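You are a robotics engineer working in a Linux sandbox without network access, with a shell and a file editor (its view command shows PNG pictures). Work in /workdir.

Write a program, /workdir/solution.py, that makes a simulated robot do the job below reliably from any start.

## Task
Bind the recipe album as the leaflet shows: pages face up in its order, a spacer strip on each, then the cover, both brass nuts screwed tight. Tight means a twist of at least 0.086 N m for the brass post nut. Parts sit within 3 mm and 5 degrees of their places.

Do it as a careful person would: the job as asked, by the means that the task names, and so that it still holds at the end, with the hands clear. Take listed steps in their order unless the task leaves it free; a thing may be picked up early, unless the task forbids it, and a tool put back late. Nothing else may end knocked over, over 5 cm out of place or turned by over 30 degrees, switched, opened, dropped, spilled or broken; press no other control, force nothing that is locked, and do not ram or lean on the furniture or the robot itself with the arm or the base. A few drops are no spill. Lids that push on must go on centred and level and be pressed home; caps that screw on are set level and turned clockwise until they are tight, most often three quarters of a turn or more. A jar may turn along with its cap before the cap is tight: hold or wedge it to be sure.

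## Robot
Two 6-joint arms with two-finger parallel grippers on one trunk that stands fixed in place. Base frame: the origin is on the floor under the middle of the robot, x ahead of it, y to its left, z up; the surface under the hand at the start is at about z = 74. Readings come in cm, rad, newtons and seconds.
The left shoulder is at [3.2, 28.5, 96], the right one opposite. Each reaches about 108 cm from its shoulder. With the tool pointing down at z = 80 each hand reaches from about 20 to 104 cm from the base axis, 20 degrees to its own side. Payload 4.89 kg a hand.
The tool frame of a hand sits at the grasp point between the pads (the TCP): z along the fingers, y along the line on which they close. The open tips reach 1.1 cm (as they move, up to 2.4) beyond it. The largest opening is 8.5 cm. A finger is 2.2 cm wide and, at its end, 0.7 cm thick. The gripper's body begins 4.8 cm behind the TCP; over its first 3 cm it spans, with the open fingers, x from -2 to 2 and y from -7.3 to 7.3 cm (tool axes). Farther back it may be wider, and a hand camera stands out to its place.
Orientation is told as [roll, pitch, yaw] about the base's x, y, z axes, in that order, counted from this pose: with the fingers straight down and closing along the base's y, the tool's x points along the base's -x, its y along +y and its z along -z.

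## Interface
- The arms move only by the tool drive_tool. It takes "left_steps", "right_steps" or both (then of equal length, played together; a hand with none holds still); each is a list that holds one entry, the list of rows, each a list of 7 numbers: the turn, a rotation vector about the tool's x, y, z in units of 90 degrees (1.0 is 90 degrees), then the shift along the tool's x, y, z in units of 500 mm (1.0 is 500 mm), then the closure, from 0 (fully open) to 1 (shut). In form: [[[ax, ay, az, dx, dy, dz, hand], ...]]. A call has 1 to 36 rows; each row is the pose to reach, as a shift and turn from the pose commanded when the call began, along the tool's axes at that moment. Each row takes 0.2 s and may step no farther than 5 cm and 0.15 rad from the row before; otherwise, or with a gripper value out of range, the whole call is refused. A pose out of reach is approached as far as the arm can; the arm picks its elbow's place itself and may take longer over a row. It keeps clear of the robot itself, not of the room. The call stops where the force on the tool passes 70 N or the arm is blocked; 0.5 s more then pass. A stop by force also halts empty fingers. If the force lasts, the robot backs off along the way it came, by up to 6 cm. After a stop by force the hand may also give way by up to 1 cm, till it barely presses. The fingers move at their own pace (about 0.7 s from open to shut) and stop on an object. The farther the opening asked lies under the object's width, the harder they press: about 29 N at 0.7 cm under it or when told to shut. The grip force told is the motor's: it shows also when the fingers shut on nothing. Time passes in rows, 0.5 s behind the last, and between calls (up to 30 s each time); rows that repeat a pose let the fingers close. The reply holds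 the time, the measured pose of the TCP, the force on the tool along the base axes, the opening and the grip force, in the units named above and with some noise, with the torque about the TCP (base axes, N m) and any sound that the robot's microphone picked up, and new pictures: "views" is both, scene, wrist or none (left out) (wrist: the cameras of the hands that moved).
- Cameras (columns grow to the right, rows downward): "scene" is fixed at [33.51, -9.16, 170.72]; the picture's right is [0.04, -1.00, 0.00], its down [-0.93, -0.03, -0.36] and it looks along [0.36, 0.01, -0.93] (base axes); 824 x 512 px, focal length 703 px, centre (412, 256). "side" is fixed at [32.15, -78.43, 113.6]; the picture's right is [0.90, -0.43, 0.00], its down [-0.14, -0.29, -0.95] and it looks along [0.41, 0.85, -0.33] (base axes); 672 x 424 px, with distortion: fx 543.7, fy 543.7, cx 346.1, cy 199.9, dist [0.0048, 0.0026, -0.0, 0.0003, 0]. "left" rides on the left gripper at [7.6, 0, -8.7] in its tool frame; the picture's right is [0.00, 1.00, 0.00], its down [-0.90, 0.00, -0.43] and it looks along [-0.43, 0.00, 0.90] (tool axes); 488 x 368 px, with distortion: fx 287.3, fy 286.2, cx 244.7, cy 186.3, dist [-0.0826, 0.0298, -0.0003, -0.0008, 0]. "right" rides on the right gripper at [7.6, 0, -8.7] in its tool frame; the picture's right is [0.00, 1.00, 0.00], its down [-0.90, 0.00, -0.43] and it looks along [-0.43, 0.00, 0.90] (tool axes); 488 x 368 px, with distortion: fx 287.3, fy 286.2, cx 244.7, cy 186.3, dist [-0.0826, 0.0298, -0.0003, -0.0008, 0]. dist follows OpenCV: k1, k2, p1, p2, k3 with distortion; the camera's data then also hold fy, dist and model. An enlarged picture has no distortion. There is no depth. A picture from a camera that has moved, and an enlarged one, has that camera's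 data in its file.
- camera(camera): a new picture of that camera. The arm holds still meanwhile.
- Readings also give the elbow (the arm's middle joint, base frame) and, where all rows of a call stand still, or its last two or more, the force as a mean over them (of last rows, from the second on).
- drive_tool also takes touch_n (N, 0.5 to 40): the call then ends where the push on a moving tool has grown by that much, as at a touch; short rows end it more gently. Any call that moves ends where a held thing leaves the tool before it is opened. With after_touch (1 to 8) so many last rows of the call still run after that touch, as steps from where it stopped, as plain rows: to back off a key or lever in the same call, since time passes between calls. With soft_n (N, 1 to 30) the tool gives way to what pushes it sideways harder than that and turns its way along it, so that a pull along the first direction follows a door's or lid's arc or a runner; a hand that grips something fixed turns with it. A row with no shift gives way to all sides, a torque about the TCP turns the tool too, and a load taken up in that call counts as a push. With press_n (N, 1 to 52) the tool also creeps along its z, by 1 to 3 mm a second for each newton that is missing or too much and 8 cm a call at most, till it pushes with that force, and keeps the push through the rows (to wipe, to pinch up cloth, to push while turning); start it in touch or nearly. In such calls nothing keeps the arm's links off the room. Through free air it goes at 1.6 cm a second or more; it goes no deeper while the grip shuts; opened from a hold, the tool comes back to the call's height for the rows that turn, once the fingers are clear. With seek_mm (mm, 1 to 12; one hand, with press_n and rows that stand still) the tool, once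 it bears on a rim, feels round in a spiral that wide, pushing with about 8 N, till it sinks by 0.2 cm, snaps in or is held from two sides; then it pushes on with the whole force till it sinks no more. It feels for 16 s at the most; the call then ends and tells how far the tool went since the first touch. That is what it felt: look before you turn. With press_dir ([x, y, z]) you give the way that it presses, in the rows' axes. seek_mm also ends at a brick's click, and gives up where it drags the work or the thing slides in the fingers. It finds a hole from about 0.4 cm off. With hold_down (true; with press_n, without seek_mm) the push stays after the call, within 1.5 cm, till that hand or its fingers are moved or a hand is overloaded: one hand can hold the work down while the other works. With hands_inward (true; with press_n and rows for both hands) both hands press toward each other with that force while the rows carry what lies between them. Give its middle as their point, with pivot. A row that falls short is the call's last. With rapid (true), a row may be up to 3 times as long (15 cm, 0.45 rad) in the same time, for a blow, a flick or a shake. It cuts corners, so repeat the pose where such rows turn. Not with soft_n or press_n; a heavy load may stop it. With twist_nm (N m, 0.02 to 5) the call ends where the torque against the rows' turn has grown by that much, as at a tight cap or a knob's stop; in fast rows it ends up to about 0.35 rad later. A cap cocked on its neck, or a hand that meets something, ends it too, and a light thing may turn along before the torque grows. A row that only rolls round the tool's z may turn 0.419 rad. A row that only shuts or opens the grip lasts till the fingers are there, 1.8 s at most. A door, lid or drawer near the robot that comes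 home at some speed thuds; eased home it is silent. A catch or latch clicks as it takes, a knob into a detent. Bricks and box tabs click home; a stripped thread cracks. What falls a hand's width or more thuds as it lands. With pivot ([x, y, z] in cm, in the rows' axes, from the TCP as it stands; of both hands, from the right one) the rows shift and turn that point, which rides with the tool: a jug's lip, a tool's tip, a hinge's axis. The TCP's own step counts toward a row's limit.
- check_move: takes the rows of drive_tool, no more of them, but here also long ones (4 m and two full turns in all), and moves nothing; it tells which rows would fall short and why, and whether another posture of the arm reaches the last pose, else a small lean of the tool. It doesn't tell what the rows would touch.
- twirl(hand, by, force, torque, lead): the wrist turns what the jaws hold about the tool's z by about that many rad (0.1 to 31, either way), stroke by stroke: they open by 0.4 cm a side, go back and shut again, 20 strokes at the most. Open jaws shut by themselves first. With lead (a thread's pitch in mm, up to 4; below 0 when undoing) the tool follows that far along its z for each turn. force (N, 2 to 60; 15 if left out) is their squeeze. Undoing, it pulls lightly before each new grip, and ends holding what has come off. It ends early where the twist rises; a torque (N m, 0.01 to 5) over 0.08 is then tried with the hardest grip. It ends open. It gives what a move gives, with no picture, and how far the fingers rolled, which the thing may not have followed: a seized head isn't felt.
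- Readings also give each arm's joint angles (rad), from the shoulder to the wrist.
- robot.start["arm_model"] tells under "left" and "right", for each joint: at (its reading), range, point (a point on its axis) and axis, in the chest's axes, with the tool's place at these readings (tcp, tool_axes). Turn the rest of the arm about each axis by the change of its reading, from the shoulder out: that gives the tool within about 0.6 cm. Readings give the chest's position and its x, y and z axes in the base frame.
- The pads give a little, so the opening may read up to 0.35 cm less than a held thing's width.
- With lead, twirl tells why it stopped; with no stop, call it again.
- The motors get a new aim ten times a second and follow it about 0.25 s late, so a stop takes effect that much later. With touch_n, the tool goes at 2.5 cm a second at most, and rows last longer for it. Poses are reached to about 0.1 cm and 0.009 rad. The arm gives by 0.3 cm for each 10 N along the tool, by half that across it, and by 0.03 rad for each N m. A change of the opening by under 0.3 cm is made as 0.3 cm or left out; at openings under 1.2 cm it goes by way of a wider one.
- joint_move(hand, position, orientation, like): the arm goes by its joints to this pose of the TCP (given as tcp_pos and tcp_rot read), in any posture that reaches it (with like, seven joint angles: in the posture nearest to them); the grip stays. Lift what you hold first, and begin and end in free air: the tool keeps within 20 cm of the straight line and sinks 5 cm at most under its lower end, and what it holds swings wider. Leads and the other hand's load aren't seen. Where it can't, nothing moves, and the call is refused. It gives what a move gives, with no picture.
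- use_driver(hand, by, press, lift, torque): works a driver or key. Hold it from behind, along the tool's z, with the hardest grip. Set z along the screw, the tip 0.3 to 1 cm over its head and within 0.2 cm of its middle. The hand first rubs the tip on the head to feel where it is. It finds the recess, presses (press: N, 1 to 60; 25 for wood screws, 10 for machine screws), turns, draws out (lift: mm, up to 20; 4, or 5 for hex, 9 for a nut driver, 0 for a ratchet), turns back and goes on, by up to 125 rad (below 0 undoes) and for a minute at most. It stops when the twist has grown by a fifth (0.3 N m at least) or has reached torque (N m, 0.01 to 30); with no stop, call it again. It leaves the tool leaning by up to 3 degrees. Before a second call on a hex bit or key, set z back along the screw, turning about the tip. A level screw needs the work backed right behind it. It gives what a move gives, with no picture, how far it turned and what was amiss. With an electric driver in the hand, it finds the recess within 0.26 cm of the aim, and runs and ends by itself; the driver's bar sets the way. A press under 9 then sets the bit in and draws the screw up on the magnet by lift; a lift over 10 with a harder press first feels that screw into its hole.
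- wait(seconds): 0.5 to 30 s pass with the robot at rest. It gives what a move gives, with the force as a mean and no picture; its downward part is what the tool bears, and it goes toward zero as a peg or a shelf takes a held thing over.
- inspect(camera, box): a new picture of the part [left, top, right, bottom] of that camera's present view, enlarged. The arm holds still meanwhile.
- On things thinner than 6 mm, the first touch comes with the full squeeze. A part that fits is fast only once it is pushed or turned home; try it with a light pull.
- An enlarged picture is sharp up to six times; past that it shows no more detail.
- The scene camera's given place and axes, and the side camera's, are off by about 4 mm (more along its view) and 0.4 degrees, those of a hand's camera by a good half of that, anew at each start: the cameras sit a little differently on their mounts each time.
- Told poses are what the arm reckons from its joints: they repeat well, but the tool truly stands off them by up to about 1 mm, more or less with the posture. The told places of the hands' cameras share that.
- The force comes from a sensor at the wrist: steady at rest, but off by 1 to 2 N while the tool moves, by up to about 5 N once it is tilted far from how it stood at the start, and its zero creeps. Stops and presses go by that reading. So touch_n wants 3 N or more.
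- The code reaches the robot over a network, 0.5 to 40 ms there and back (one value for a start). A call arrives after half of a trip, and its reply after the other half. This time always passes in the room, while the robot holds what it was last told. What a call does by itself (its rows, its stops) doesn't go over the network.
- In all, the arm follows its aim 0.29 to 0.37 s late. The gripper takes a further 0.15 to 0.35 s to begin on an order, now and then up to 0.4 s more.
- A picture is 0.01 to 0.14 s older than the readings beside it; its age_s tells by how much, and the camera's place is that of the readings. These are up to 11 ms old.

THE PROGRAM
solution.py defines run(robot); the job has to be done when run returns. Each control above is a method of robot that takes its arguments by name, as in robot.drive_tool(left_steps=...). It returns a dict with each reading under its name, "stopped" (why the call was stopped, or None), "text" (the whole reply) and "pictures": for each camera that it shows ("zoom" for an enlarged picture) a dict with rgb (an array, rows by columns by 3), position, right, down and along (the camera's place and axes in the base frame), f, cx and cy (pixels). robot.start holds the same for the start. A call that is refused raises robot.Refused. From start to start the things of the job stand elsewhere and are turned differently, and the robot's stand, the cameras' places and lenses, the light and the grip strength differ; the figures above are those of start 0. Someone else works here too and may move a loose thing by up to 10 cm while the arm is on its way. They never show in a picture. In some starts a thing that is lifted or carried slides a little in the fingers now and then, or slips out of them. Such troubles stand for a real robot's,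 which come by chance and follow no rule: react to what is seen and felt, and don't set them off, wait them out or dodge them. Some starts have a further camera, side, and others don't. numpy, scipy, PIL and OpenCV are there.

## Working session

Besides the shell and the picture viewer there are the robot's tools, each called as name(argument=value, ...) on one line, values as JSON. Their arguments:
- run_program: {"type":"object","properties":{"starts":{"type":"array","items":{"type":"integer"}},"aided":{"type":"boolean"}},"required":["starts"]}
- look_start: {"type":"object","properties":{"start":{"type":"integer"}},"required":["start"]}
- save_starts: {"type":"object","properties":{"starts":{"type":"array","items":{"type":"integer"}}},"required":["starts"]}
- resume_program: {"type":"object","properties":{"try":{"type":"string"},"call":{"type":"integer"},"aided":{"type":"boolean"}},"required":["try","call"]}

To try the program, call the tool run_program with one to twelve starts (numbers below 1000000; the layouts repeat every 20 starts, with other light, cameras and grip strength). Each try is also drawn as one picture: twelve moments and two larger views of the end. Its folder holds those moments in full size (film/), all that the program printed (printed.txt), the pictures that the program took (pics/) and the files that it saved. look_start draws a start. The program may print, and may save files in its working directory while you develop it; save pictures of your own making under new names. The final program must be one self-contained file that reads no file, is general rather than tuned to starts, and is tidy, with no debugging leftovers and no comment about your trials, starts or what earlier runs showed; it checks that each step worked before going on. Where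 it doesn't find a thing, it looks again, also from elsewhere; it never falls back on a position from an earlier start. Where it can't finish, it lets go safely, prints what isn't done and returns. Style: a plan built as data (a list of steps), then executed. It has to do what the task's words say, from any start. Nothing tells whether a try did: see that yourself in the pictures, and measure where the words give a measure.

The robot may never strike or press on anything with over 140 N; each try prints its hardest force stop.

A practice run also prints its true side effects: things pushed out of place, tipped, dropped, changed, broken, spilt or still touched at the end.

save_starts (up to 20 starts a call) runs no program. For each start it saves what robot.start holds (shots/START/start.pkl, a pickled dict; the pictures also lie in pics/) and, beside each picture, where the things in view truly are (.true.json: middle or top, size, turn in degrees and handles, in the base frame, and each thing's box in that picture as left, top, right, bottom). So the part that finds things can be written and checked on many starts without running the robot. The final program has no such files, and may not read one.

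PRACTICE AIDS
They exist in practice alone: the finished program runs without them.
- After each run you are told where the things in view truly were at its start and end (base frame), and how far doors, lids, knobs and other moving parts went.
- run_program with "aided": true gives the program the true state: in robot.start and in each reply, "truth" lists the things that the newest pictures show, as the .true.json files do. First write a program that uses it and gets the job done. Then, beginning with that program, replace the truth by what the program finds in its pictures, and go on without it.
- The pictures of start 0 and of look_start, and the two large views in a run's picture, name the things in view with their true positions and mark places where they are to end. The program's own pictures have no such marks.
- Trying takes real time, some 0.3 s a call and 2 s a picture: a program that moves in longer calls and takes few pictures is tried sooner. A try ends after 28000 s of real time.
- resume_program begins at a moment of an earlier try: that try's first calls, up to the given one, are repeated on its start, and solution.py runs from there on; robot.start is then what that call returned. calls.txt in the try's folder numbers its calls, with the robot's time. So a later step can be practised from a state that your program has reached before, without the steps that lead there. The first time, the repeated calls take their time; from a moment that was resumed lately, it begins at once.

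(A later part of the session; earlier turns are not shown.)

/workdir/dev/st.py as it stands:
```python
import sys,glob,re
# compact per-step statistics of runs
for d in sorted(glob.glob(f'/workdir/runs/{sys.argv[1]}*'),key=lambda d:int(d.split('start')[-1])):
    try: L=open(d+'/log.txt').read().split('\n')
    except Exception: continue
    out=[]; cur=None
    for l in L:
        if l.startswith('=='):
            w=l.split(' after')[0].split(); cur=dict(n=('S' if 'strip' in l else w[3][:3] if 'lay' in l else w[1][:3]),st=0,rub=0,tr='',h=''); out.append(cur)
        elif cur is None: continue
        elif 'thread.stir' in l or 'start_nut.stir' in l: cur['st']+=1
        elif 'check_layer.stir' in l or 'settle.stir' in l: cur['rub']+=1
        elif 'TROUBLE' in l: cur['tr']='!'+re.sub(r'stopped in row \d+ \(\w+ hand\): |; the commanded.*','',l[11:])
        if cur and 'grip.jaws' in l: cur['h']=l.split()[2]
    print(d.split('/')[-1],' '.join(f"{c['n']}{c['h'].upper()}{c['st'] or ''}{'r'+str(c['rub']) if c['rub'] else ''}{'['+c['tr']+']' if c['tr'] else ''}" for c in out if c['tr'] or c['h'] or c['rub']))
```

run_program(starts=[6,9,10,12,14,17], aided=true)

```text
start 6: the program ran to its end; ended at 466 s after 343 calls; force stops 0; side effects: ra yellow is still touched; picture: runs/022_start6/film.png
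truly, at the start (base frame, cm): red recipe page middle [72.7, 24.0, 76.1], turned -90.0 degrees; spacer strip middle [55.5, 1.0, 76.0], turned -90.0 degrees; yellow recipe page middle [72.7, -22.0, 76.1], turned -90.0 degrees; spacer strip middle [51.0, 1.0, 76.0], turned -90.0 degrees; teal recipe page middle [53.3, 24.0, 76.1], turned -90.0 degrees; spacer strip middle [55.5, -22.0, 76.0], turned -90.0 degrees; pink recipe page middle [63.0, 24.0, 76.1], turned -90.0 degrees; spacer strip middle [51.0, -22.0, 76.0], turned -90.0 degrees; album title cover middle [63.5, -22.0, 76.0], turned -90.0 degrees; brass post nut middle [69.2, 2.7, 75.6], turned 91.0 degrees; brass post nut middle [75.3, -5.6, 75.6], turned 87.0 degrees; album back cover middle [64.0, 1.0, 77.9], turned -90.0 degrees; grey project board middle [63.0, 1.0, 75.5], turned -90.0 degrees; album leaflet middle [90.6, -0.8, 87.3], turned -87.0 degrees
truly, at the end (base frame, cm): red recipe page middle [63.8, 1.0, 76.8], turned -90.0 degrees; spacer strip middle [65.8, 1.0, 76.9], turned -90.0 degrees; yellow recipe page middle [63.7, 1.1, 77.3], turned -90.0 degrees; spacer strip middle [59.2, 3.7, 75.2], turned -90.0 degrees; teal recipe page middle [53.2, 24.0, 76.1], turned -90.0 degrees; spacer strip middle [55.4, -22.0, 76.0], turned -90.0 degrees; pink recipe page middle [62.9, 24.0, 76.1], turned -90.0 degrees; spacer strip middle [50.9, -22.0, 76.0], turned -90.0 degrees; album title cover middle [63.4, -22.0, 76.0], turned -90.0 degrees; brass post nut middle [69.1, 2.7, 75.6], turned 91.0 degrees; brass post nut middle [75.2, -5.6, 75.6], turned 87.0 degrees; album back cover middle [63.8, 1.0, 77.9], turned -90.0 degrees; grey project board middle [62.9, 1.0, 75.5], turned -90.0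 degrees; album leaflet middle [90.6, -0.8, 87.3], turned -87.0 degrees
Not done: lay a strip on the yellow page; seat the strip on the yellow
clock 466.5 real 561 calls 344

start 9: the program ran to its end; ended at 633 s after 435 calls; force stops 0; side effects: ra teal is still touched; picture: runs/022_start9/film.png
truly, at the start (base frame, cm): red recipe page middle [72.7, 24.0, 76.1], turned -90.0 degrees; spacer strip middle [55.5, 1.0, 76.0], turned -90.0 degrees; yellow recipe page middle [72.7, -22.0, 76.1], turned -90.0 degrees; spacer strip middle [51.0, 1.0, 76.0], turned -90.0 degrees; teal recipe page middle [53.3, 24.0, 76.1], turned -90.0 degrees; spacer strip middle [55.5, -22.0, 76.0], turned -90.0 degrees; pink recipe page middle [63.0, 24.0, 76.1], turned -90.0 degrees; spacer strip middle [51.0, -22.0, 76.0], turned -90.0 degrees; album title cover middle [63.5, -22.0, 76.0], turned -90.0 degrees; brass post nut middle [76.6, 11.5, 75.6], turned 89.0 degrees; brass post nut middle [62.4, 11.8, 75.6], turned 13.0 degrees; album back cover middle [64.0, 1.0, 77.9], turned -90.0 degrees; grey project board middle [63.0, 1.0, 75.5], turned -90.0 degrees
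truly, at the end (base frame, cm): red recipe page middle [64.1, 1.6, 77.1], turned -89.0 degrees; spacer strip middle [66.1, 1.6, 77.0], turned -90.0 degrees; yellow recipe page middle [64.2, 1.5, 77.6], turned -89.0 degrees; spacer strip middle [66.2, 1.6, 77.5], turned -89.0 degrees; teal recipe page middle [64.2, 1.5, 78.1], turned -89.0 degrees; spacer strip middle [68.8, -5.1, 75.2], turned -90.0 degrees; pink recipe page middle [63.9, 24.5, 76.1], turned -90.0 degrees; spacer strip middle [51.2, -21.5, 76.0], turned -90.0 degrees; album title cover middle [63.7, -21.5, 76.0], turned -90.0 degrees; brass post nut middle [76.7, 12.0, 75.6], turned 89.0 degrees; brass post nut middle [62.5, 12.3, 75.6], turned 13.0 degrees; album back cover middle [64.3, 1.6, 78.3], turned -89.0 degrees; grey project board middle [63.2, 1.5, 75.5], turned -90.0 degrees; album leaflet middle [91.3, 2.0, 87.3], turned -90.0 degrees
Not done: lay a strip on the teal page; seat the strip on the teal pag
clock 633.3 real 889 calls 436

start 10: the program ran to its end; ended at 506 s after 332 calls; force stops 0; side effects: album board is still touched; ra yellow is still touched; picture: runs/022_start10/film.png
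truly, at the start (base frame, cm): red recipe page middle [77.7, 24.0, 76.1], turned -90.0 degrees; spacer strip middle [60.5, 1.0, 76.0], turned -90.0 degrees; yellow recipe page middle [77.7, -22.0, 76.1], turned -90.0 degrees; spacer strip middle [56.0, 1.0, 76.0], turned -90.0 degrees; teal recipe page middle [58.3, 24.0, 76.1], turned -90.0 degrees; spacer strip middle [60.5, -22.0, 76.0], turned -90.0 degrees; pink recipe page middle [68.0, 24.0, 76.1], turned -90.0 degrees; spacer strip middle [56.0, -22.0, 76.0], turned -90.0 degrees; album title cover middle [68.5, -22.0, 76.0], turned -90.0 degrees; brass post nut middle [77.4, -11.8, 75.6], turned 167.0 degrees; brass post nut middle [78.6, 10.7, 75.6], turned -44.0 degrees; album back cover middle [69.0, 1.0, 77.9], turned -90.0 degrees; grey project board middle [68.0, 1.0, 75.5], turned -90.0 degrees
truly, at the end (base frame, cm): red recipe page middle [69.0, 1.0, 76.8], turned -90.0 degrees; spacer strip middle [71.1, 1.0, 76.9], turned -90.0 degrees; yellow recipe page middle [69.1, 0.9, 77.3], turned -90.0 degrees; spacer strip middle [64.5, 3.7, 75.2], turned -90.0 degrees; teal recipe page middle [58.3, 24.1, 76.1], turned -90.0 degrees; spacer strip middle [60.5, -21.9, 76.0], turned -90.0 degrees; pink recipe page middle [68.0, 24.1, 76.1], turned -90.0 degrees; spacer strip middle [56.0, -21.9, 76.0], turned -90.0 degrees; album title cover middle [68.5, -21.9, 76.0], turned -90.0 degrees; brass post nut middle [77.5, -11.7, 75.6], turned 167.0 degrees; brass post nut middle [78.6, 10.8, 75.6], turned -44.0 degrees; album back cover middle [69.1, 1.0, 77.9], turned -90.0 degrees; grey project board middle [68.0, 1.1, 75.5], turned -90.0 degrees; album leaflet middle [95.4, 2.7, 87.3], turned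 -89.0 degrees
Not done: lay a strip on the yellow page; seat the strip on the yellow
clock 505.6 real 625 calls 333

start 12: the program ran to its end; ended at 485 s after 340 calls; force stops 1, the hardest at 77 N; side effects: ra back tipped; ra yellow is still touched; picture: runs/022_start12/film.png
truly, at the start (base frame, cm): red recipe page middle [82.7, 24.0, 76.1], turned -90.0 degrees; spacer strip middle [65.5, 1.0, 76.0], turned -90.0 degrees; yellow recipe page middle [82.7, -22.0, 76.1], turned -90.0 degrees; spacer strip middle [61.0, 1.0, 76.0], turned -90.0 degrees; teal recipe page middle [63.3, 24.0, 76.1], turned -90.0 degrees; spacer strip middle [65.5, -22.0, 76.0], turned -90.0 degrees; pink recipe page middle [73.0, 24.0, 76.1], turned -90.0 degrees; spacer strip middle [61.0, -22.0, 76.0], turned -90.0 degrees; album title cover middle [73.5, -22.0, 76.0], turned -90.0 degrees; brass post nut middle [87.3, -11.0, 75.6], turned -58.0 degrees; brass post nut middle [81.6, -7.8, 75.6], turned 78.0 degrees; album back cover middle [74.0, 1.0, 77.9], turned -90.0 degrees; grey project board middle [73.0, 1.0, 75.5], turned -90.0 degrees
truly, at the end (base frame, cm): red recipe page middle [76.1, 1.3, 79.0], turned -91.0 degrees; spacer strip middle [76.5, 1.3, 77.0], turned -91.0 degrees; yellow recipe page middle [76.6, 1.3, 79.0], turned -91.0 degrees; spacer strip middle [79.8, 6.4, 75.2], turned -90.0 degrees; teal recipe page middle [64.6, 24.4, 76.1], turned -91.0 degrees; spacer strip middle [66.4, -21.6, 76.0], turned -91.0 degrees; pink recipe page middle [74.3, 24.3, 76.1], turned -91.0 degrees; spacer strip middle [61.9, -21.6, 76.0], turned -91.0 degrees; album title cover middle [74.4, -21.7, 76.0], turned -91.0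 degrees; brass post nut middle [88.3, -10.9, 75.6], turned -58.0 degrees; brass post nut middle [82.6, -7.6, 75.6], turned 77.0 degrees; album back cover middle [77.2, 1.3, 79.2], turned -91.0 degrees; grey project board middle [74.1, 1.3, 75.5], turned -91.0 degrees; album leaflet middle [100.4, 0.6, 87.3], turned -88.0 degrees
Not done: lay a strip on the yellow page; seat the strip on the yellow
clock 484.9 real 598 calls 341

start 14: the program ran to its end; ended at 488 s after 328 calls; force stops 0; side effects: ra back tipped; ra yellow is still touched; picture: runs/022_start14/film.png
truly, at the start (base frame, cm): red recipe page middle [77.7, 24.0, 76.1], turned -90.0 degrees; spacer strip middle [60.5, 1.0, 76.0], turned -90.0 degrees; yellow recipe page middle [77.7, -22.0, 76.1], turned -90.0 degrees; spacer strip middle [56.0, 1.0, 76.0], turned -90.0 degrees; teal recipe page middle [58.3, 24.0, 76.1], turned -90.0 degrees; spacer strip middle [60.5, -22.0, 76.0], turned -90.0 degrees; pink recipe page middle [68.0, 24.0, 76.1], turned -90.0 degrees; spacer strip middle [56.0, -22.0, 76.0], turned -90.0 degrees; album title cover middle [68.5, -22.0, 76.0], turned -90.0 degrees; brass post nut middle [71.9, 12.0, 75.6], turned 50.0 degrees; brass post nut middle [75.4, -0.8, 75.6], turned -80.0 degrees; album back cover middle [69.0, 1.0, 77.9], turned -90.0 degrees; grey project board middle [68.0, 1.0, 75.5], turned -90.0 degrees; album leaflet middle [95.6, 10.2, 87.3], turned -91.0 degrees
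truly, at the end (base frame, cm): red recipe page middle [69.7, 0.4, 79.0], turned -84.0 degrees; spacer strip middle [69.5, 0.3, 77.0], turned -84.0 degrees; yellow recipe page middle [70.3, 0.4, 79.0], turned -84.0 degrees; spacer strip middle [73.6, 5.5, 75.2], turned -90.0 degrees; teal recipe page middle [58.1, 23.5, 76.1], turned -90.0 degrees; spacer strip middle [60.2, -22.5, 76.0], turned -90.0 degrees; pink recipe page middle [67.8, 23.5, 76.1], turned -90.0 degrees; spacer strip middle [55.7, -22.5, 76.0], turned -90.0 degrees; album title cover middle [68.2, -22.5, 76.0], turned -90.0 degrees; brass post nut middle [66.0, 10.4, 75.6], turned 52.0 degrees; brass post nut middle [75.2, -1.3, 75.6], turned -80.0 degrees; album back cover middle [70.4, 0.4, 78.9], turned -84.0 degrees; grey project board middle [67.8, 0.5, 75.5], turned -90.0 degrees; album leaflet middle [95.6, 10.2, 87.3], turned -91.0 degrees
Not done: lay a strip on the yellow page; seat the strip on the yellow
clock 488.1 real 608 calls 329

start 17: the program ran to its end; ended at 388 s after 252 calls; force stops 0; side effects: album board is still touched; picture: runs/022_start17/film.png
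truly, at the start (base frame, cm): red recipe page middle [77.7, 29.0, 76.1], turned -90.0 degrees; spacer strip middle [60.5, 6.0, 76.0], turned -90.0 degrees; yellow recipe page middle [77.7, -17.0, 76.1], turned -90.0 degrees; spacer strip middle [56.0, 6.0, 76.0], turned -90.0 degrees; teal recipe page middle [58.3, 29.0, 76.1], turned -90.0 degrees; spacer strip middle [60.5, -17.0, 76.0], turned -90.0 degrees; pink recipe page middle [68.0, 29.0, 76.1], turned -90.0 degrees; spacer strip middle [56.0, -17.0, 76.0], turned -90.0 degrees; album title cover middle [68.5, -17.0, 76.0], turned -90.0 degrees; brass post nut middle [84.5, -3.2, 74.5], turned -48.0 degrees; brass post nut middle [80.4, -7.1, 75.6], turned -37.0 degrees; album back cover middle [69.0, 6.0, 77.9], turned -90.0 degrees; grey project board middle [68.0, 6.0, 75.5], turned -90.0 degrees
truly, at the end (base frame, cm): red recipe page middle [68.9, 6.0, 76.8], turned -90.0 degrees; spacer strip middle [70.9, 6.0, 76.9], turned -90.0 degrees; yellow recipe page middle [75.3, 2.1, 75.3], turned -90.0 degrees; spacer strip middle [56.0, 6.0, 76.0], turned -90.0 degrees; teal recipe page middle [58.3, 29.0, 76.1], turned -90.0 degrees; spacer strip middle [60.5, -17.0, 76.0], turned -90.0 degrees; pink recipe page middle [68.0, 29.0, 76.1], turned -90.0 degrees; spacer strip middle [56.0, -17.0, 76.0], turned -90.0 degrees; album title cover middle [68.5, -17.0, 76.0], turned -90.0 degrees; brass post nut middle [84.5, -3.2, 74.5], turned -48.0 degrees; brass post nut middle [80.4, -7.1, 75.6], turned -37.0 degrees; album back cover middle [68.9, 6.0, 77.9], turned -90.0 degrees; grey project board middle [68.0, 6.0, 75.5], turned -90.0 degrees; album leaflet middle [97.0, 6.0, 87.3], turned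 -90.0 degrees
Not done: lay the yellow page; seat the yellow page; lay a strip on th
clock 387.9 real 456 calls 253
```

```bash
cd /workdir; python3 dev/st.py 022 | sed 's/\[!DROP\]/*/g'
```

```text
022_start6 redL* redL1 SL* SL[!the left hand did not get a proper hold] SL[!the left hand did not get a proper hold] SL[!the left hand did not get a proper hold] SL1 yelR* yelR1 SL* S[!the fingers met something on the way to the spacer strip] S[!the fingers met something on the way to the spacer strip] S[!the fingers met something on the way to the spacer strip] S[!the fingers met something on the way to the spacer strip]
022_start9 redL* redL1 SL* SL1 yelR* yelR2 SL* S[!the fingers met something on the way to the spacer strip] SL3 teaL* teaL[!the left hand did not get a proper hold] teaL5 SR* S[!the fingers met something on the way to the spacer strip] S[!the fingers met something on the way to the spacer strip] S[!the fingers met something on the way to the spacer strip] S[!the fingers met something on the way to the spacer strip]
022_start10 redL* redL3 sear1 SL* S[!the fingers met something on the way to the spacer strip] SL1 yelR* yelR3 SL* S[!the fingers met something on the way to the spacer strip] S[!the fingers met something on the way to the spacer strip] S[!the fingers met something on the way to the spacer strip] S[!the fingers met something on the way to the spacer strip]
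022_start12 redL* redL1 SL* S[!the fingers met something on the way to the spacer strip] SL1 yelR* yel[!the fingers met something on the way to the yellow page] yel[!the fingers met something on the way to the yellow page] yelR3 SL* S[!the fingers met something on the way to the spacer strip] S[!the fingers met something on the way to the spacer strip] S[!the fingers met something on the way to the spacer strip] S[!the move was the force on the tool passed its limit at 77 N (the readings are from after the stop)]
022_start14 redL* redL4 sear1 SL* SL4 Sr1 yelR* yelR1 SL* S[!the fingers met something on the way to the spacer strip] S[!the fingers met something on the way to the spacer strip] S[!the fingers met something on the way to the spacer strip] S[!the fingers met something on the way to the spacer strip]
022_start17 redL* redL1 SL* SL4 Sr1 yelR* yel[!the fingers met something on the way to the yellow page] yel[!the fingers met something on the way to the yellow page] yel[!the fingers met something on the way to the yellow page] yel[!the fingers met something on the way to the yellow page]
```

```bash
cd /workdir && cat src/a_head.py src/c_hand.py
```

```text
"""Bind the recipe album: pages in the leaflet's order, a strip on each, the cover, two nuts.

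Lengths are in cm, angles in rad, poses are 4 x 4 matrices in the base frame.
A sheet's frame lies in the middle of its top face: x across it toward the spine, y along it.
The album's frame is that of its back cover. A nut's z points out of its closed top.
"""
import itertools
from collections import namedtuple

import cv2
import numpy as np
from scipy.optimize import least_squares
from scipy.spatial.transform import Rotation

# ---------------------------------------------------------------- the kit

TABLE_Z = 74.0                  # rough; the hands feel for the true heights
BOARD_HALF = (15.0, 33.0)
BOARD_THICK = 1.1
RISER = 0.8                     # loose sheets lie this high over the board
ALBUM_RISE = 1.44               # top of the back cover over the board
CRADLE_HALF = (3.5, 8.3)
CRADLE_TOP = 0.5                # over the back cover
HALF_LENGTH = 7.5
RELIEF = 0.3                    # raised print on a page, as thick as a strip
RELIEF_MIDDLE, RELIEF_WIDTH = -0.8, 3.3
POSTS = np.array([[2.0, -5.0, 3.06], [2.0, 5.0, 3.06]])     # their tips
SHOULDER = 2.18                 # under this height a post is thicker
PLAY = 0.1                      # a stir this wide centres the posts' thin ends in the holes
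NUT_RADIUS, NUT_HALF = 0.8, 0.55
NUT_LEAD_IN = 0.35              # a nut slips this far onto its post before the thread takes
PITCH = 0.08
TIGHT_NM = 0.16                 # well over the 0.086 N m that count as tight
LEAFLET_LEAN = np.radians(60)
LEAFLET_SIZE = (30.0, 42.0)
LEAFLET_PAGES = [(22.6, 0.0), (22.8, -13.5), (13.9, 13.5), (14.0, 0.0)]    # steps 2 to 5

# Tones against the board's grey: log red/green, log blue/green, log green; then their spreads.
COLOURS = {
    "red": ((1.15, -0.12, -0.65), (0.28, 0.18, 0.6)),
    "yellow": ((0.23, -1.35, 0.45), (0.16, 0.38, 0.6)),
    "teal": ((-1.0, -0.04, 0.28), (0.33, 0.16, 0.6)),
    "pink": ((0.41, 0.09, 0.33), (0.14, 0.10, 0.5)),
    "kraft": ((0.2, -0.35, 0.38), (0.10, 0.12, 0.45)),
    "cream": ((0.05, -0.11, 0.88), (0.08, 0.09, 0.32)),
    "brown": ((0.39, -0.2, -0.74), (0.16, 0.16, 0.45)),
}
PAGE_COLOURS = ("pink", "red", "teal", "yellow")


def patch(colour, x0, x1, y0, y1, margin):
    """Pattern of a rectangle that has a colour which its surroundings lack."""
    around = [(x0 - margin, x0, y0, y1), (x1, x1 + margin, y0, y1),
              (x0, x1, y0 - margin, y0), (x0, x1, y1, y1 + margin)]
    return [(colour, 1.0, (x0, x1, y0, y1))] + [(colour, -0.25, box) for box in around]


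def sheet_pattern(colour, cup=0.0):
    """Pattern of a page or cover; cup weighs the red cup that marks the title cover."""
    body = [(c, 0.7 * w, box) for c, w, box in patch(colour, -2.7, 1.2, -7.5, 7.5, 0.8)]
    return body + [("brown", 0.3, (1.2, 2.7, -7.5, 7.5)), ("red", cup, (-1.8, 0.2, 4.2, 5.8))]


# face: the span across the sheet that has its colour; holes: how far off its middle they lie.
Kind = namedtuple("Kind", "name colour width thick face holes pattern least_score")
KINDS = {c: Kind(c + " page", c, 5.4, 0.2, (-2.7, 1.2), 2.0, sheet_pattern(c), 0.25)
         for c in PAGE_COLOURS}
KINDS["cover"] = Kind("title cover", "kraft", 5.4, 0.24, (-2.7, 1.2), 2.0,
                      sheet_pattern("kraft", cup=0.5), 0.6)
KINDS["strip"] = Kind("spacer strip", "cream", 1.4, 0.3, (-0.7, 0.7), 0.0,
                      patch("cream", -0.7, 0.7, -7.5, 7.5, 0.7), 0.18)
ALBUM_PATTERN = [("kraft", 0.5, (-2.7, 1.2, -8.2, 8.2)), ("brown", 0.4, (1.2, 2.7, -7.5, 7.5)),
                 ("kraft", 0.1, (1.2, 3.2, 7.6, 8.2)), ("kraft", 0.1, (1.2, 3.2, -8.2, -7.6)),
                 ("red", -0.5, (-1.8, 0.2, 4.2, 5.8))]
BOARD_PATTERN = patch("dark", -14.3, 14.3, -32.3, 32.3, 2.0)
LEAFLET_PATTERN = (patch("dark", 2.7, 7.15, -19.65, -7.5, 1.0)
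                   + [("dark", 0.5, (3.3, 6.8, -5.0, 5.0))]
                   + [("dark", 0.1, (x - 1, x + 1, y - 4, y + 4)) for x, y in LEAFLET_PAGES]
                   + [("dark", -0.3, (9.0, 26.0, y - 1, y + 1)) for y in (-6.75, 6.75)])
NUT_PATTERN = ([("brass", 1.0, (-0.55, 0.55, -0.55, 0.55))]
               + [("brass", -0.5, box) for _, _, box in patch("brass", -1.2, 1.2, -1.2, 1.2, 0.6)[1:]])


class Trouble(Exception):
    """A step did not work out as it should."""


# ---------------------------------------------------------------- geometry

UP = np.array([0.0, 0.0, 1.0])
FINGERS_DOWN = np.diag([-1.0, 1.0, -1.0])


def frame(position=(0, 0, 0), rotation=np.eye(3)):
    pose = np.eye(4)
    pose[:3, :3], pose[:3, 3] = rotation, position
    return pose


def turned(position, yaw=0.0, pitch=0.0, roll=0.0):
    return frame(position, Rotation.from_euler("xyz", [roll, pitch, yaw]).as_matrix())


def tool_pose(position, yaw=0.0, pitch=0.0, roll=0.0):
    return turned(position, yaw, pitch, roll) @ frame(rotation=FINGERS_DOWN)


def tool_angles(pose):
    """Yaw, pitch and roll as tool_pose takes them."""
    return Rotation.from_matrix(pose[:3, :3] @ FINGERS_DOWN).as_euler("xyz")[::-1]


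def nudge(vector):
    return frame(vector[:3], Rotation.from_rotvec(vector[3:]).as_matrix())


def inverse(pose):
    return np.linalg.inv(pose)


def carried(pose, points):
    return np.asarray(points, float) @ pose[:3, :3].T + pose[:3, 3]


def raised(pose, by):
    return frame(UP * by) @ pose


def at_height(pose, z):
    return raised(pose, z - pose[2, 3])


def yaw_of(pose):
    return np.arctan2(-pose[0, 1], pose[1, 1])


def wrapped(angle):
    return (angle + np.pi) % (2 * np.pi) - np.pi


def unit(vectors):
    return vectors / np.linalg.norm(vectors, axis=-1, keepdims=True)


def square_to(directions):
    return directions[..., ::-1] * (1, -1)


def gap(one, other):
    """Distance and angle between two poses."""
    step = inverse(one) @ other
    return np.linalg.norm(step[:3, 3]), Rotation.from_matrix(step[:3, :3]).magnitude()


def along_axis(position, axis):
    """A pose whose z is the given axis."""
    return turned(position, np.arctan2(axis[1], axis[0]), np.arccos(np.clip(axis[2], -1, 1)))


def rings(profile, count=48):
    """Points on a body of revolution, given as (radius, height) pairs."""
    angles = np.linspace(0, 2 * np.pi, count, endpoint=False)
    return np.array([(r * np.cos(a), r * np.sin(a), z) for r, z in profile for a in angles])


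NUT_BODY = rings([(0.76, -0.55), (0.8, -0.51), (0.8, 0.49), (0.74, 0.55)])
POST_BODY = rings([(0.14, 0.0), (0.255, -0.22), (0.255, -0.7)])


# ---------------------------------------------------------------- moving

WIDE_OPEN = 8.5
ROWS_PER_CALL = 36
TOUCH_N = 3.5
ARM_GIVE = 0.03                 # cm for each newton along the tool
AIM_GRAIN = (0.06, 0.006)       # the arm reaches its aim to within this, in cm and rad
ARM_ROOT = (6.0, 42.0, 96.0)    # of the left arm
WRIST_OFFSET, WRIST_LENGTH, ARM_REACH = 13.4, 24.2, 90.0
WRIST_ROLL = 2.9
PARKED = (45.0, 46.0, 98.0)     # the left hand, out of the scene camera's way
FINGER_HALF = 1.1


def finger_reach(opening):
    """How far the fingertips stand beyond the TCP."""
    return np.interp(opening, [1.6, 3.0, 5.4, 6.5, 8.5], [2.42, 2.35, 2.04, 1.76, 1.1])


def gripper_points(opening):
    """Points on the outside of the fingers, the gripper's body and the hand camera."""
    tip, inner = finger_reach(opening), opening / 2
    sections = [(tip, -1.1, 1.1, inner, inner + 0.7), (1.4, -1.1, 1.1, inner, inner + 0.9),
                (0.4, -1.1, 1.1, inner, inner + 1.3), (-1.5, -1.5, 1.5, inner, inner + 2.8),
                (-4.8, -2.2, 2.2, 0, 7.3), (-7.8, -4.2, 4.2, 0, 7.3), (-6.0, 5.0, 11.0, 0, 4.5)]
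    return np.array([(x, way * y, z) for z, x0, x1, y0, y1 in sections for way in (-1, 1)
                     for x in np.linspace(x0, x1, 5) for y in (y0, y1)])


def clearance(points, boxes):
    """The least distance from points to boxes, each given as (pose, low corner, high corner)."""
    return min(np.maximum(low - local, local - high).max(axis=-1).min()
               for pose, low, high in boxes for local in [carried(inverse(pose), points)])


class Hand:
    """One arm with its gripper and camera. aim is the pose that it was last told."""

    def __init__(self, robot, name):
        self.robot, self.name = robot, name
        self.side = 1 if name == "left" else -1
        self.camera = Camera(robot, name)
        self.reply = robot.start
        self.aim = self.pose
        self.opening = min(self.read("opening"), WIDE_OPEN)
        self.root = np.multiply(ARM_ROOT, (1, self.side, 1))
        self.album_z = None         # the back cover's height as this hand felt it
        self.taken_at = None        # where the hand stood when it gripped what it holds

    def read(self, key):
        return self.reply[f"{self.name}_{key}"]

    @property
    def pose(self):
        return tool_pose(self.read("tcp_pos"), *self.read("tcp_rot")[::-1])

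    def wrist(self, pose):
        return carried(pose, (0, 0, -WRIST_LENGTH)) - self.root

    def stretch(self, pose):
        return np.linalg.norm(self.wrist(pose))

    def attitude(self, pose):
        """A pose's lean from the vertical as a rotation vector, and its yaw in the wrist's range."""
        axis = np.cross(-UP, pose[:3, 2])
        lean = axis / np.sinc(np.arccos(np.clip(-pose[2, 2], -1, 1)) / np.pi)
        x, y, _ = self.wrist(pose)
        heading = np.arctan2(y, x) + self.side * np.arcsin(WRIST_OFFSET / np.hypot(x, y))
        yaw = yaw_of(nudge(np.append([0, 0, 0], -lean)) @ pose)
        return np.append(lean, heading + np.clip(wrapped(yaw - heading), -3.03, 3.03))

    def drive(self, poses, **options):
        """Run one row for each pose; True if the call was stopped on the way."""
        steps = [inverse(self.aim) @ pose for pose in poses]
        rows = [[*Rotation.from_matrix(step[:3, :3]).as_rotvec() / (np.pi / 2),
                 *step[:3, 3] / 50, 1 - self.opening / WIDE_OPEN] for step in steps]
        options[self.name + "_steps"] = [np.array(rows).tolist()]
        self.reply = self.robot.drive_tool(**options)
        self.follow(poses[-1])
        return self.reply["stopped"] is not None

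    def follow(self, aim):
        """Take the aim to be this pose, as far as the readings bear that out."""
        pushed = ARM_GIVE * max(np.linalg.norm(self.read("contact_force")) - 2.5, 0)
        step = inverse(self.pose) @ aim
        off = np.append(step[:3, 3], Rotation.from_matrix(step[:3, :3]).as_rotvec())
        limit = np.repeat(np.add(AIM_GRAIN, (pushed, pushed / 20)), 3)
        self.aim = self.pose @ nudge(np.where(np.abs(off) > 3 * limit, 0, off.clip(-limit, limit)))

    def travel(self, target, step, **options):
        """Go to a pose in a straight line, step cm to a row; True if stopped on the way."""
        start, end = (np.append(p[:3, 3], self.attitude(p)) for p in (self.aim, target))
        way = end - start
        count = int(max(np.linalg.norm(way[:3]) / step,
                        (np.linalg.norm(way[3:6]) + abs(way[6])) / 0.14)) + 1
        poses = [nudge(v[:6]) @ tool_pose((0, 0, 0), v[6])
                 for v in np.linspace(start, end, count + 1)[1:]]
        poses.append(poses[-1])
        return any(self.drive(poses[i:i + ROWS_PER_CALL], **options)
                   for i in range(0, len(poses), ROWS_PER_CALL))

    def move(self, target, step=4.0, opening=None):
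        """Go through free air, setting the empty jaws on the way."""
        self.opening = self.opening if opening is None else opening
        if self.travel(target, step):
            raise Trouble("the move was " + self.reply["stopped"].split(";")[0])

    def feel(self, target, step=0.2):
        """Go gently toward a pose; True if the hand met something."""
        return self.travel(target, step, touch_n=TOUCH_N)

    def rise(self, z, step=2.0):
        if self.aim[2, 3] < z - 0.1:
            self.move(at_height(self.aim, z), step)

    def jaws(self, opening):
        self.opening = opening
        self.drive([self.aim])

    def grip(self, width, leeway=0.35):
        self.jaws(width - leeway - 0.45)
        self.taken_at = self.aim
        if abs(self.read("opening") - width) > leeway:
            raise Trouble(f"the {self.name} hand did not get a proper hold")

    def holds(self):
        return self.taken_at is not None and self.read("opening") > self.opening + 0.25

    def release(self):
        self.jaws(min(self.read("opening") + 0.9, WIDE_OPEN))
        self.taken_at = None

    def roll(self, wrist, pitch=0.0, **options):
        """Turn the upright tool to this wrist angle, giving way sideways; True if stopped."""
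        give = ARM_GIVE * np.multiply(self.read("contact_force"), (1, 1, 0))
        start = tool_pose(self.aim[:3, 3] + give, yaw_of(self.aim))
        turn = wrist + self.side * self.read("joint angles")[6]
        angles = np.linspace(0, turn, int(abs(turn) / 0.4) + 2)
        return self.drive([start @ turned((0, 0, pitch * angle / (2 * np.pi)), angle)
                           for angle in angles], **options)

    def stir(self, radii, press=0.0):
        """Go round the aim once at each radius and back to it, that many cm deeper."""
        corners = [*rings([(radius, 0) for radius in radii], 4), (radii[-1], 0, 0), (0, 0, 0)]
        self.drive([self.aim @ frame((x, y, press)) for x, y, _ in corners for _ in range(2)])

    def park(self):
        parked = tool_pose(np.multiply(PARKED, (1, self.side, 1)), -self.side * np.pi / 2)
        if gap(self.aim, parked)[0] > 1:
            self.move(parked, opening=WIDE_OPEN)
```

```bash
cd /workdir && cat src/d_job.py
```

```text
# ---------------------------------------------------------------- the job

TIP_HEIGHT = POSTS[0, 2]
CLEAR = 7.0                     # a TCP this high over the back cover passes over everything
LYING_SLACK = np.array([1.0, 1.0, 0.02, 0.002, 0.002, 0.1])
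HELD_SLACK = np.array([0.2, 0.7, 0.1, 0.05, 0.02, 0.03])
LAID_SLACK = np.array([0.3, 0.5, 0.5, 0.05, 0.025, 0.05])


class Binder:
    """Knows where things are and carries out the steps of the plan."""

    def __init__(self, robot):
        self.robot = robot
        self.hands = {name: Hand(robot, name) for name in ("left", "right")}
        self.scene = Camera(robot, "scene")
        self.board = frame((65, 0, TABLE_Z + BOARD_THICK))
        self.cradle = None          # the album in the board's frame
        self.risers = []            # boxes round the sheets' places, in the board's frame
        self.album = self.leaflet = self.order = None
        self.stack = 0.0            # height of what has been laid on the back cover
        self.blanks = []            # places at which a closer look found nothing
        self.other_holds = itertools.cycle((0, 2.8, -2.8))      # along a sheet that has fallen
        self.working = None         # the hand that put the last part on

    # Finding things

    def lift_clear(self, hand):
        hand.rise(self.board[2, 3] + ALBUM_RISE + CLEAR)

    def overview(self):
        """Clear the view, take a picture of the whole table and find the board in it."""
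        for hand in self.hands.values():
            self.lift_clear(hand)
            hand.park()
        view = self.scene.look()
        board = self.board
        for half, cell in (((45, 65), 0.5), ((22, 40), 0.2)):
            yaws = np.radians(np.arange(-10, 11)) * 10 * cell ** 2
            score, board = find_pattern(view, BOARD_PATTERN, board, half, yaws, cell)[0]
        if score < 0.3:
            raise Trouble("the board is not in view")
        self.board = board
        if self.cradle is not None:
            self.album = board @ self.cradle
        return view

    def search(self, name, finder):
        """What finder makes out in the overview, or else from a hand high over the board."""
        found = finder(self.overview())
        for hand in self.hands.values():
            if not found:
                hand.move(self.board @ tool_pose((-10, 14 * hand.side, 28)))
                found = finder(hand.camera.look())
                hand.park()
        if not found:
            raise Trouble(f"no {name} is in view")
        return found

    def doubts(self, point):
        return sum(np.linalg.norm(point - blank) < 2 for blank in self.blanks)

    def loose_sheets(self, view, kind, count):
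        """Rough poses of up to that many sheets of a kind."""
        yaws = np.radians(np.arange(-90, 270 if kind.holes else 90, 3))
        found = find_pattern(view, kind.pattern, raised(self.board, RISER + RELIEF), (30, 45),
                             yaws, 0.3, count + 4)
        return [pose for score, pose in found
                if score > kind.least_score and not self.on_leaflet(view, pose)][:count]

    def on_leaflet(self, view, pose):
        up, across, _ = view.onto(self.leaflet, pose[:3, 3])
        return up > 2 and abs(across) < LEAFLET_SIZE[1] / 2 + 1

    def nearer_hand(self, *points):
        return min(self.hands.values(),
                   key=lambda hand: max(hand.stretch(tool_pose(point)) for point in points))

    def across(self, hand, sheet, point):
        """The tool's pose at a point of a sheet's frame, with the jaws closing across the sheet."""
        return sheet @ tool_pose(point, -hand.side * np.pi / 2)

    def find_album(self):
        view = self.overview()
        self.scene.balance(view, self.board)
        score, album = find_pattern(view, ALBUM_PATTERN, raised(self.board, ALBUM_RISE), (18, 36),
                                    np.radians(np.arange(-20, 21)), 0.2)[0]
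        if score < 0.5:
            raise Trouble("the back cover is not in view")
        self.album, self.cradle = album, inverse(self.board) @ album

    def post_sightings(self, hand, pose, posts):
        """From this pose: an enlarged picture, the edges in it and the tip, for each post."""
        hand.move(pose, opening=WIDE_OPEN)
        whole = hand.camera.look()
        tips = carried(self.album, POSTS)
        views = {post: hand.camera.enlarge(whole, tips[post], 1.3) for post in posts}
        return [(view, post_edges(view, tips[post]), POSTS[post]) for post, view in views.items()]

    def fit_album(self, camera, sightings, mount_slack):
        """Fit the album's pose and the camera's mount to sightings of the posts."""
        mount = camera.mount

        def misses(trial):
            camera.mount = mount @ nudge(trial[3:])
            album = self.album @ turned((*trial[:2], 0), trial[2])
            return np.concatenate([overhang(view, carried(album, POST_BODY + tip), *edges)
                                   for view, edges, tip in sightings])

        yaw_slack = 0.05 if len(sightings) > 1 else 1e-4
        slack = np.append([1.0, 1.0, yaw_slack], np.repeat([0.25, 0.005], 3) * mount_slack)
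        change = best_fit(misses, best_fit(misses, np.zeros(9), slack, 0.3), slack, 0.05)
        if np.mean(np.abs(misses(change)) < 0.08) < 0.8:
            camera.mount = mount
            raise Trouble("the posts don't show clearly")
        self.album = self.album @ turned((*change[:2], 0), change[2])

    def sight_posts(self, hand, x, posts=(0, 1)):
        """Measure the album from where this hand is going to stand when it threads a part on."""
        self.album = at_height(self.album, hand.album_z)
        y = POSTS[list(posts), 1].mean()
        hand.move(self.across(hand, self.album, (x, y, CLEAR)), opening=WIDE_OPEN)
        pose = self.across(hand, self.album, (x, y, TIP_HEIGHT + 2.2))
        self.fit_album(hand.camera, self.post_sightings(hand, pose, posts), 1e-4)
        self.lift_clear(hand)

    def feel_height(self, hand, x, y, expected):
        """Lower the shut fingers onto a spot of the album: its height over the back cover."""
        reach = finger_reach(0)
        start, end = (self.across(hand, self.album, (x, y, height + reach))
                      for height in (max(expected, SHOULDER) + 1.2, expected - 1))
        hand.rise(start[2, 3])
        if hand.opening > 0:
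            self.lift_clear(hand)
            hand.jaws(0)
        hand.move(start)
        if not hand.feel(end):
            raise Trouble("the fingers did not meet the album")
        return hand.pose[2, 3] - reach - self.album[2, 3]

    def floor_under(self, hand, point):
        on_board = np.all(np.abs(carried(inverse(self.board), point)[:2]) < np.add(BOARD_HALF, 0.4))
        return hand.album_z - ALBUM_RISE - (0 if on_board else BOARD_THICK)

    def gauge(self, name):
        """Feel the back cover's height and learn from the posts how this hand's camera sits."""
        hand = self.hands[name]
        overview = self.overview()
        rough = self.album
        hand.move(self.across(hand, rough, (0, 0, 13)), opening=WIDE_OPEN)
        view = hand.camera.look()
        hand.camera.balance(view, self.board)
        score, self.album = find_pattern(view, ALBUM_PATTERN, rough, (8, 13),
                                         np.radians(np.arange(-4, 4.1, 0.5)), 0.1)[0]
        if score < 0.5:
            raise Trouble("the back cover is not under the hand")
        sightings = self.post_sightings(hand, hand.aim, (0, 1))
        low = self.across(hand, self.album, (1, 0, TIP_HEIGHT + 2.4))
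        for turn in (3.1, 0):
            pose = low @ turned((0, 0, 0), -hand.side * turn)
            sightings += self.post_sightings(hand, pose, (0, 1))
        self.album = raised(self.album, self.feel_height(hand, 1, 0, 0))
        hand.album_z = self.album[2, 3]
        self.fit_album(hand.camera, sightings, 1.0)
        shift = frame(self.album[:3, 3] - rough[:3, 3])
        self.scene.mount = inverse(overview.told) @ shift @ overview.pose
        self.board = shift @ self.board

    def read_leaflet(self):
        overview = self.overview()
        hand = self.nearer_hand(self.board[:3, 3])
        hand.move(self.board @ tool_pose((-4, 0, 37), pitch=-0.75))
        view = hand.camera.look()
        self.leaflet = locate_leaflet(view, self.board)
        self.order = read_order(view, self.leaflet)
        for kind in KINDS.values():
            low, high = (-kind.width / 2, -6, -2), (kind.width / 2, 6, -RELIEF)
            for pose in self.loose_sheets(overview, kind, 1 if kind.holes else len(self.order)):
                self.risers.append((inverse(self.board) @ pose, low, high))

    # Laying the sheets

    def lay(self, name, loose=1):
        """Put a sheet on the posts; loose is how many of its kind are left."""
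        kind = KINDS[name]
        found = self.search(kind.name,
                            lambda view: self.loose_sheets(view, kind, loose + len(self.blanks)))
        rough = min(found, key=lambda pose: (self.doubts(pose[:3, 3]), gap(pose, self.album)[0]))
        hand = self.nearer_hand(rough[:3, 3])
        tips = np.abs(carried(inverse(rough) @ self.album, POSTS))
        if (tips[:, :2] - (kind.width / 2, HALF_LENGTH)).max(axis=1).min() > 1.5:
            self.sight_posts(hand, POSTS[0, 0] - kind.holes)
        held = self.take_sheet(hand, kind, self.examine_sheet(hand, kind, rough))
        self.thread(hand, kind, held)
        self.check_layer(hand, kind)
        self.working, self.blanks = hand, []

    def seat(self, kind, height):
        """The pose of a sheet on the posts, with its underside this high over the back cover."""
        return self.album @ frame((POSTS[0, 0] - kind.holes, 0, height + kind.thick))

    def landing(self, kind):
        """The height at which fingers that hold such a sheet come down on the stack."""
        return self.stack + (RELIEF if kind.holes == 0 else 0)

    def examine_sheet(self, hand, kind, rough):
        """Look at a sheet from two sides: its pose."""
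        views = []
        for x in (-np.copysign(7, rough[0, 0]), 0):
            hand.move(self.across(hand, rough, (x, 0, CLEAR + 1)), opening=WIDE_OPEN)
            views.append(hand.camera.look())
        sheet = locate_sheet(views, kind, rough)
        if sheet is None:
            self.blanks.append(rough[:3, 3])
            raise Trouble(f"the {kind.name} is not where it was")
        for rise in (RISER, 0):
            top = self.floor_under(hand, sheet[:3, 3]) + rise + kind.thick
            if abs(sheet[2, 3] - top) < 0.25 and abs(sheet[2, :2]) @ (kind.width, 15) < 0.35:
                level = turned((*sheet[:2, 3], top), yaw_of(sheet))
                return fit_sheet(views[1:], kind, level, LYING_SLACK)[1]
        return sheet

    def take_sheet(self, hand, kind, sheet):
        """Grip a sheet and lift it: its pose in the tool's frame.

        It is held by its long edges; a page that isn't on its risers, by its raised print.
        """
        x, y, width, depth = 0, 0, kind.width, kind.thick + 0.25
        rise = sheet[2, 3] - kind.thick - self.floor_under(hand, sheet[:3, 3])
        if abs(rise - RISER) > 0.05 or sheet[2, 2] < np.cos(0.01):
            y = next(self.other_holds)
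            if kind.colour in PAGE_COLOURS:
                x, width, depth = RELIEF_MIDDLE, RELIEF_WIDTH, 0.2
        grasp = self.across(hand, sheet, (x, y, finger_reach(width) - depth))
        hand.move(grasp @ frame((0, 0, -1.5)), step=2, opening=width + 1.0)
        if hand.feel(grasp, step=0.3):
            if gap(hand.pose, grasp)[0] > 0.45:
                raise Trouble(f"the fingers met something on the way to the {kind.name}")
            hand.move(hand.aim @ frame((0, 0, 0.15)))
        hand.grip(width)
        held = inverse(hand.pose) @ sheet
        dip = abs(sheet[2, :2]) @ (kind.width / 2, HALF_LENGTH)
        hand.rise(hand.album_z + TIP_HEIGHT + 0.9 + finger_reach(width) + dip, step=1.5)
        return held

    def thread(self, hand, kind, held):
        """Lower the held sheet over the posts and let it go."""
        def lower_to(height):
            target = self.seat(kind, height) @ inverse(held)
            touched = hand.feel(target, step=0.15)
            return not touched or hand.pose[2, 3] < target[2, 3] + 0.1 or not hand.holds()

        above = self.seat(kind, TIP_HEIGHT + 0.9)
        beside = above @ frame((2.0 + kind.width / 2 + kind.holes, 5 * hand.side, 0))
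        hand.move(at_height(beside @ inverse(held), hand.aim[2, 3]))
        share, sheet = fit_sheet([hand.camera.look()], kind, hand.pose @ held, HELD_SLACK)
        held = inverse(hand.pose) @ sheet
        if share < 0.55 or abs(held[0, 3]) > 3.4 or not hand.holds():
            raise Trouble(f"the {kind.name} has slipped")
        hand.move(above @ inverse(held), step=2)
        for radius in (PLAY, 2 * PLAY, 2 * PLAY, 3 * PLAY, None):
            if lower_to(SHOULDER + 0.25):
                break
            if radius is None:
                raise Trouble(f"the {kind.name} did not go over the posts")
            hand.stir([radius], press=0.1)
        under = finger_reach(hand.read("opening")) - held[2, 3] - kind.thick
        for attempt in range(3):
            if not hand.holds():
                break
            if attempt:
                hand.move(self.seat(kind, SHOULDER + 0.25) @ inverse(held), step=0.3)
            hand.stir([PLAY])
            if lower_to(self.landing(kind) + max(under, 0)):
                break
        hand.release()

    def check_layer(self, hand, kind):
        """See that the sheet is on both posts; feel for it where the picture doesn't tell."""
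        seat = self.seat(kind, self.stack)
        self.lift_clear(hand)
        hand.jaws(WIDE_OPEN)
        share, sheet = fit_sheet([hand.camera.look()], kind, seat, LAID_SLACK)
        if share > 0.35:
            holes = np.array([(kind.holes, y, 0) for y in POSTS[:, 1]])
            there = np.abs(carried(inverse(seat) @ sheet, holes) - holes)[:, 0].max() < 0.45
        else:
            there = self.feel_height(hand, POSTS[0, 0], 0, self.stack) > self.stack + 0.07
        if not there:
            raise Trouble(f"the {kind.name} is not on the posts")

    def jog(self, hand, tip):
        """Shift the album about in its cradle by a post, so that nothing rests on the walls."""
        pinch = self.across(hand, self.album, tip + UP * (finger_reach(0) - 0.9))
        hand.rise(pinch[2, 3] + 1.5)
        hand.move(raised(pinch, 1.5), opening=1.8)
        hand.feel(pinch, step=0.4)
        hand.jaws(0)
        hand.stir([1.5 * PLAY])
        hand.jaws(1.8)

    def settle(self, name):
        """Feel beside both posts that the top sheet is down, and free it where it hangs."""
        hand, top = self.working, self.stack + KINDS[name].thick
        for _ in range(3):
            seated = True
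            for tip in POSTS:
                height = self.feel_height(hand, tip[0], 0.64 * tip[1], top)
                if height > top + 0.1:
                    seated = False
                    hand.stir([2 * PLAY, PLAY], press=0.15)
                    if height < CRADLE_TOP + 0.6:
                        self.jog(hand, tip)
            if seated:
                self.stack = top
                return
        raise Trouble(f"the {KINDS[name].name} does not go down")
```

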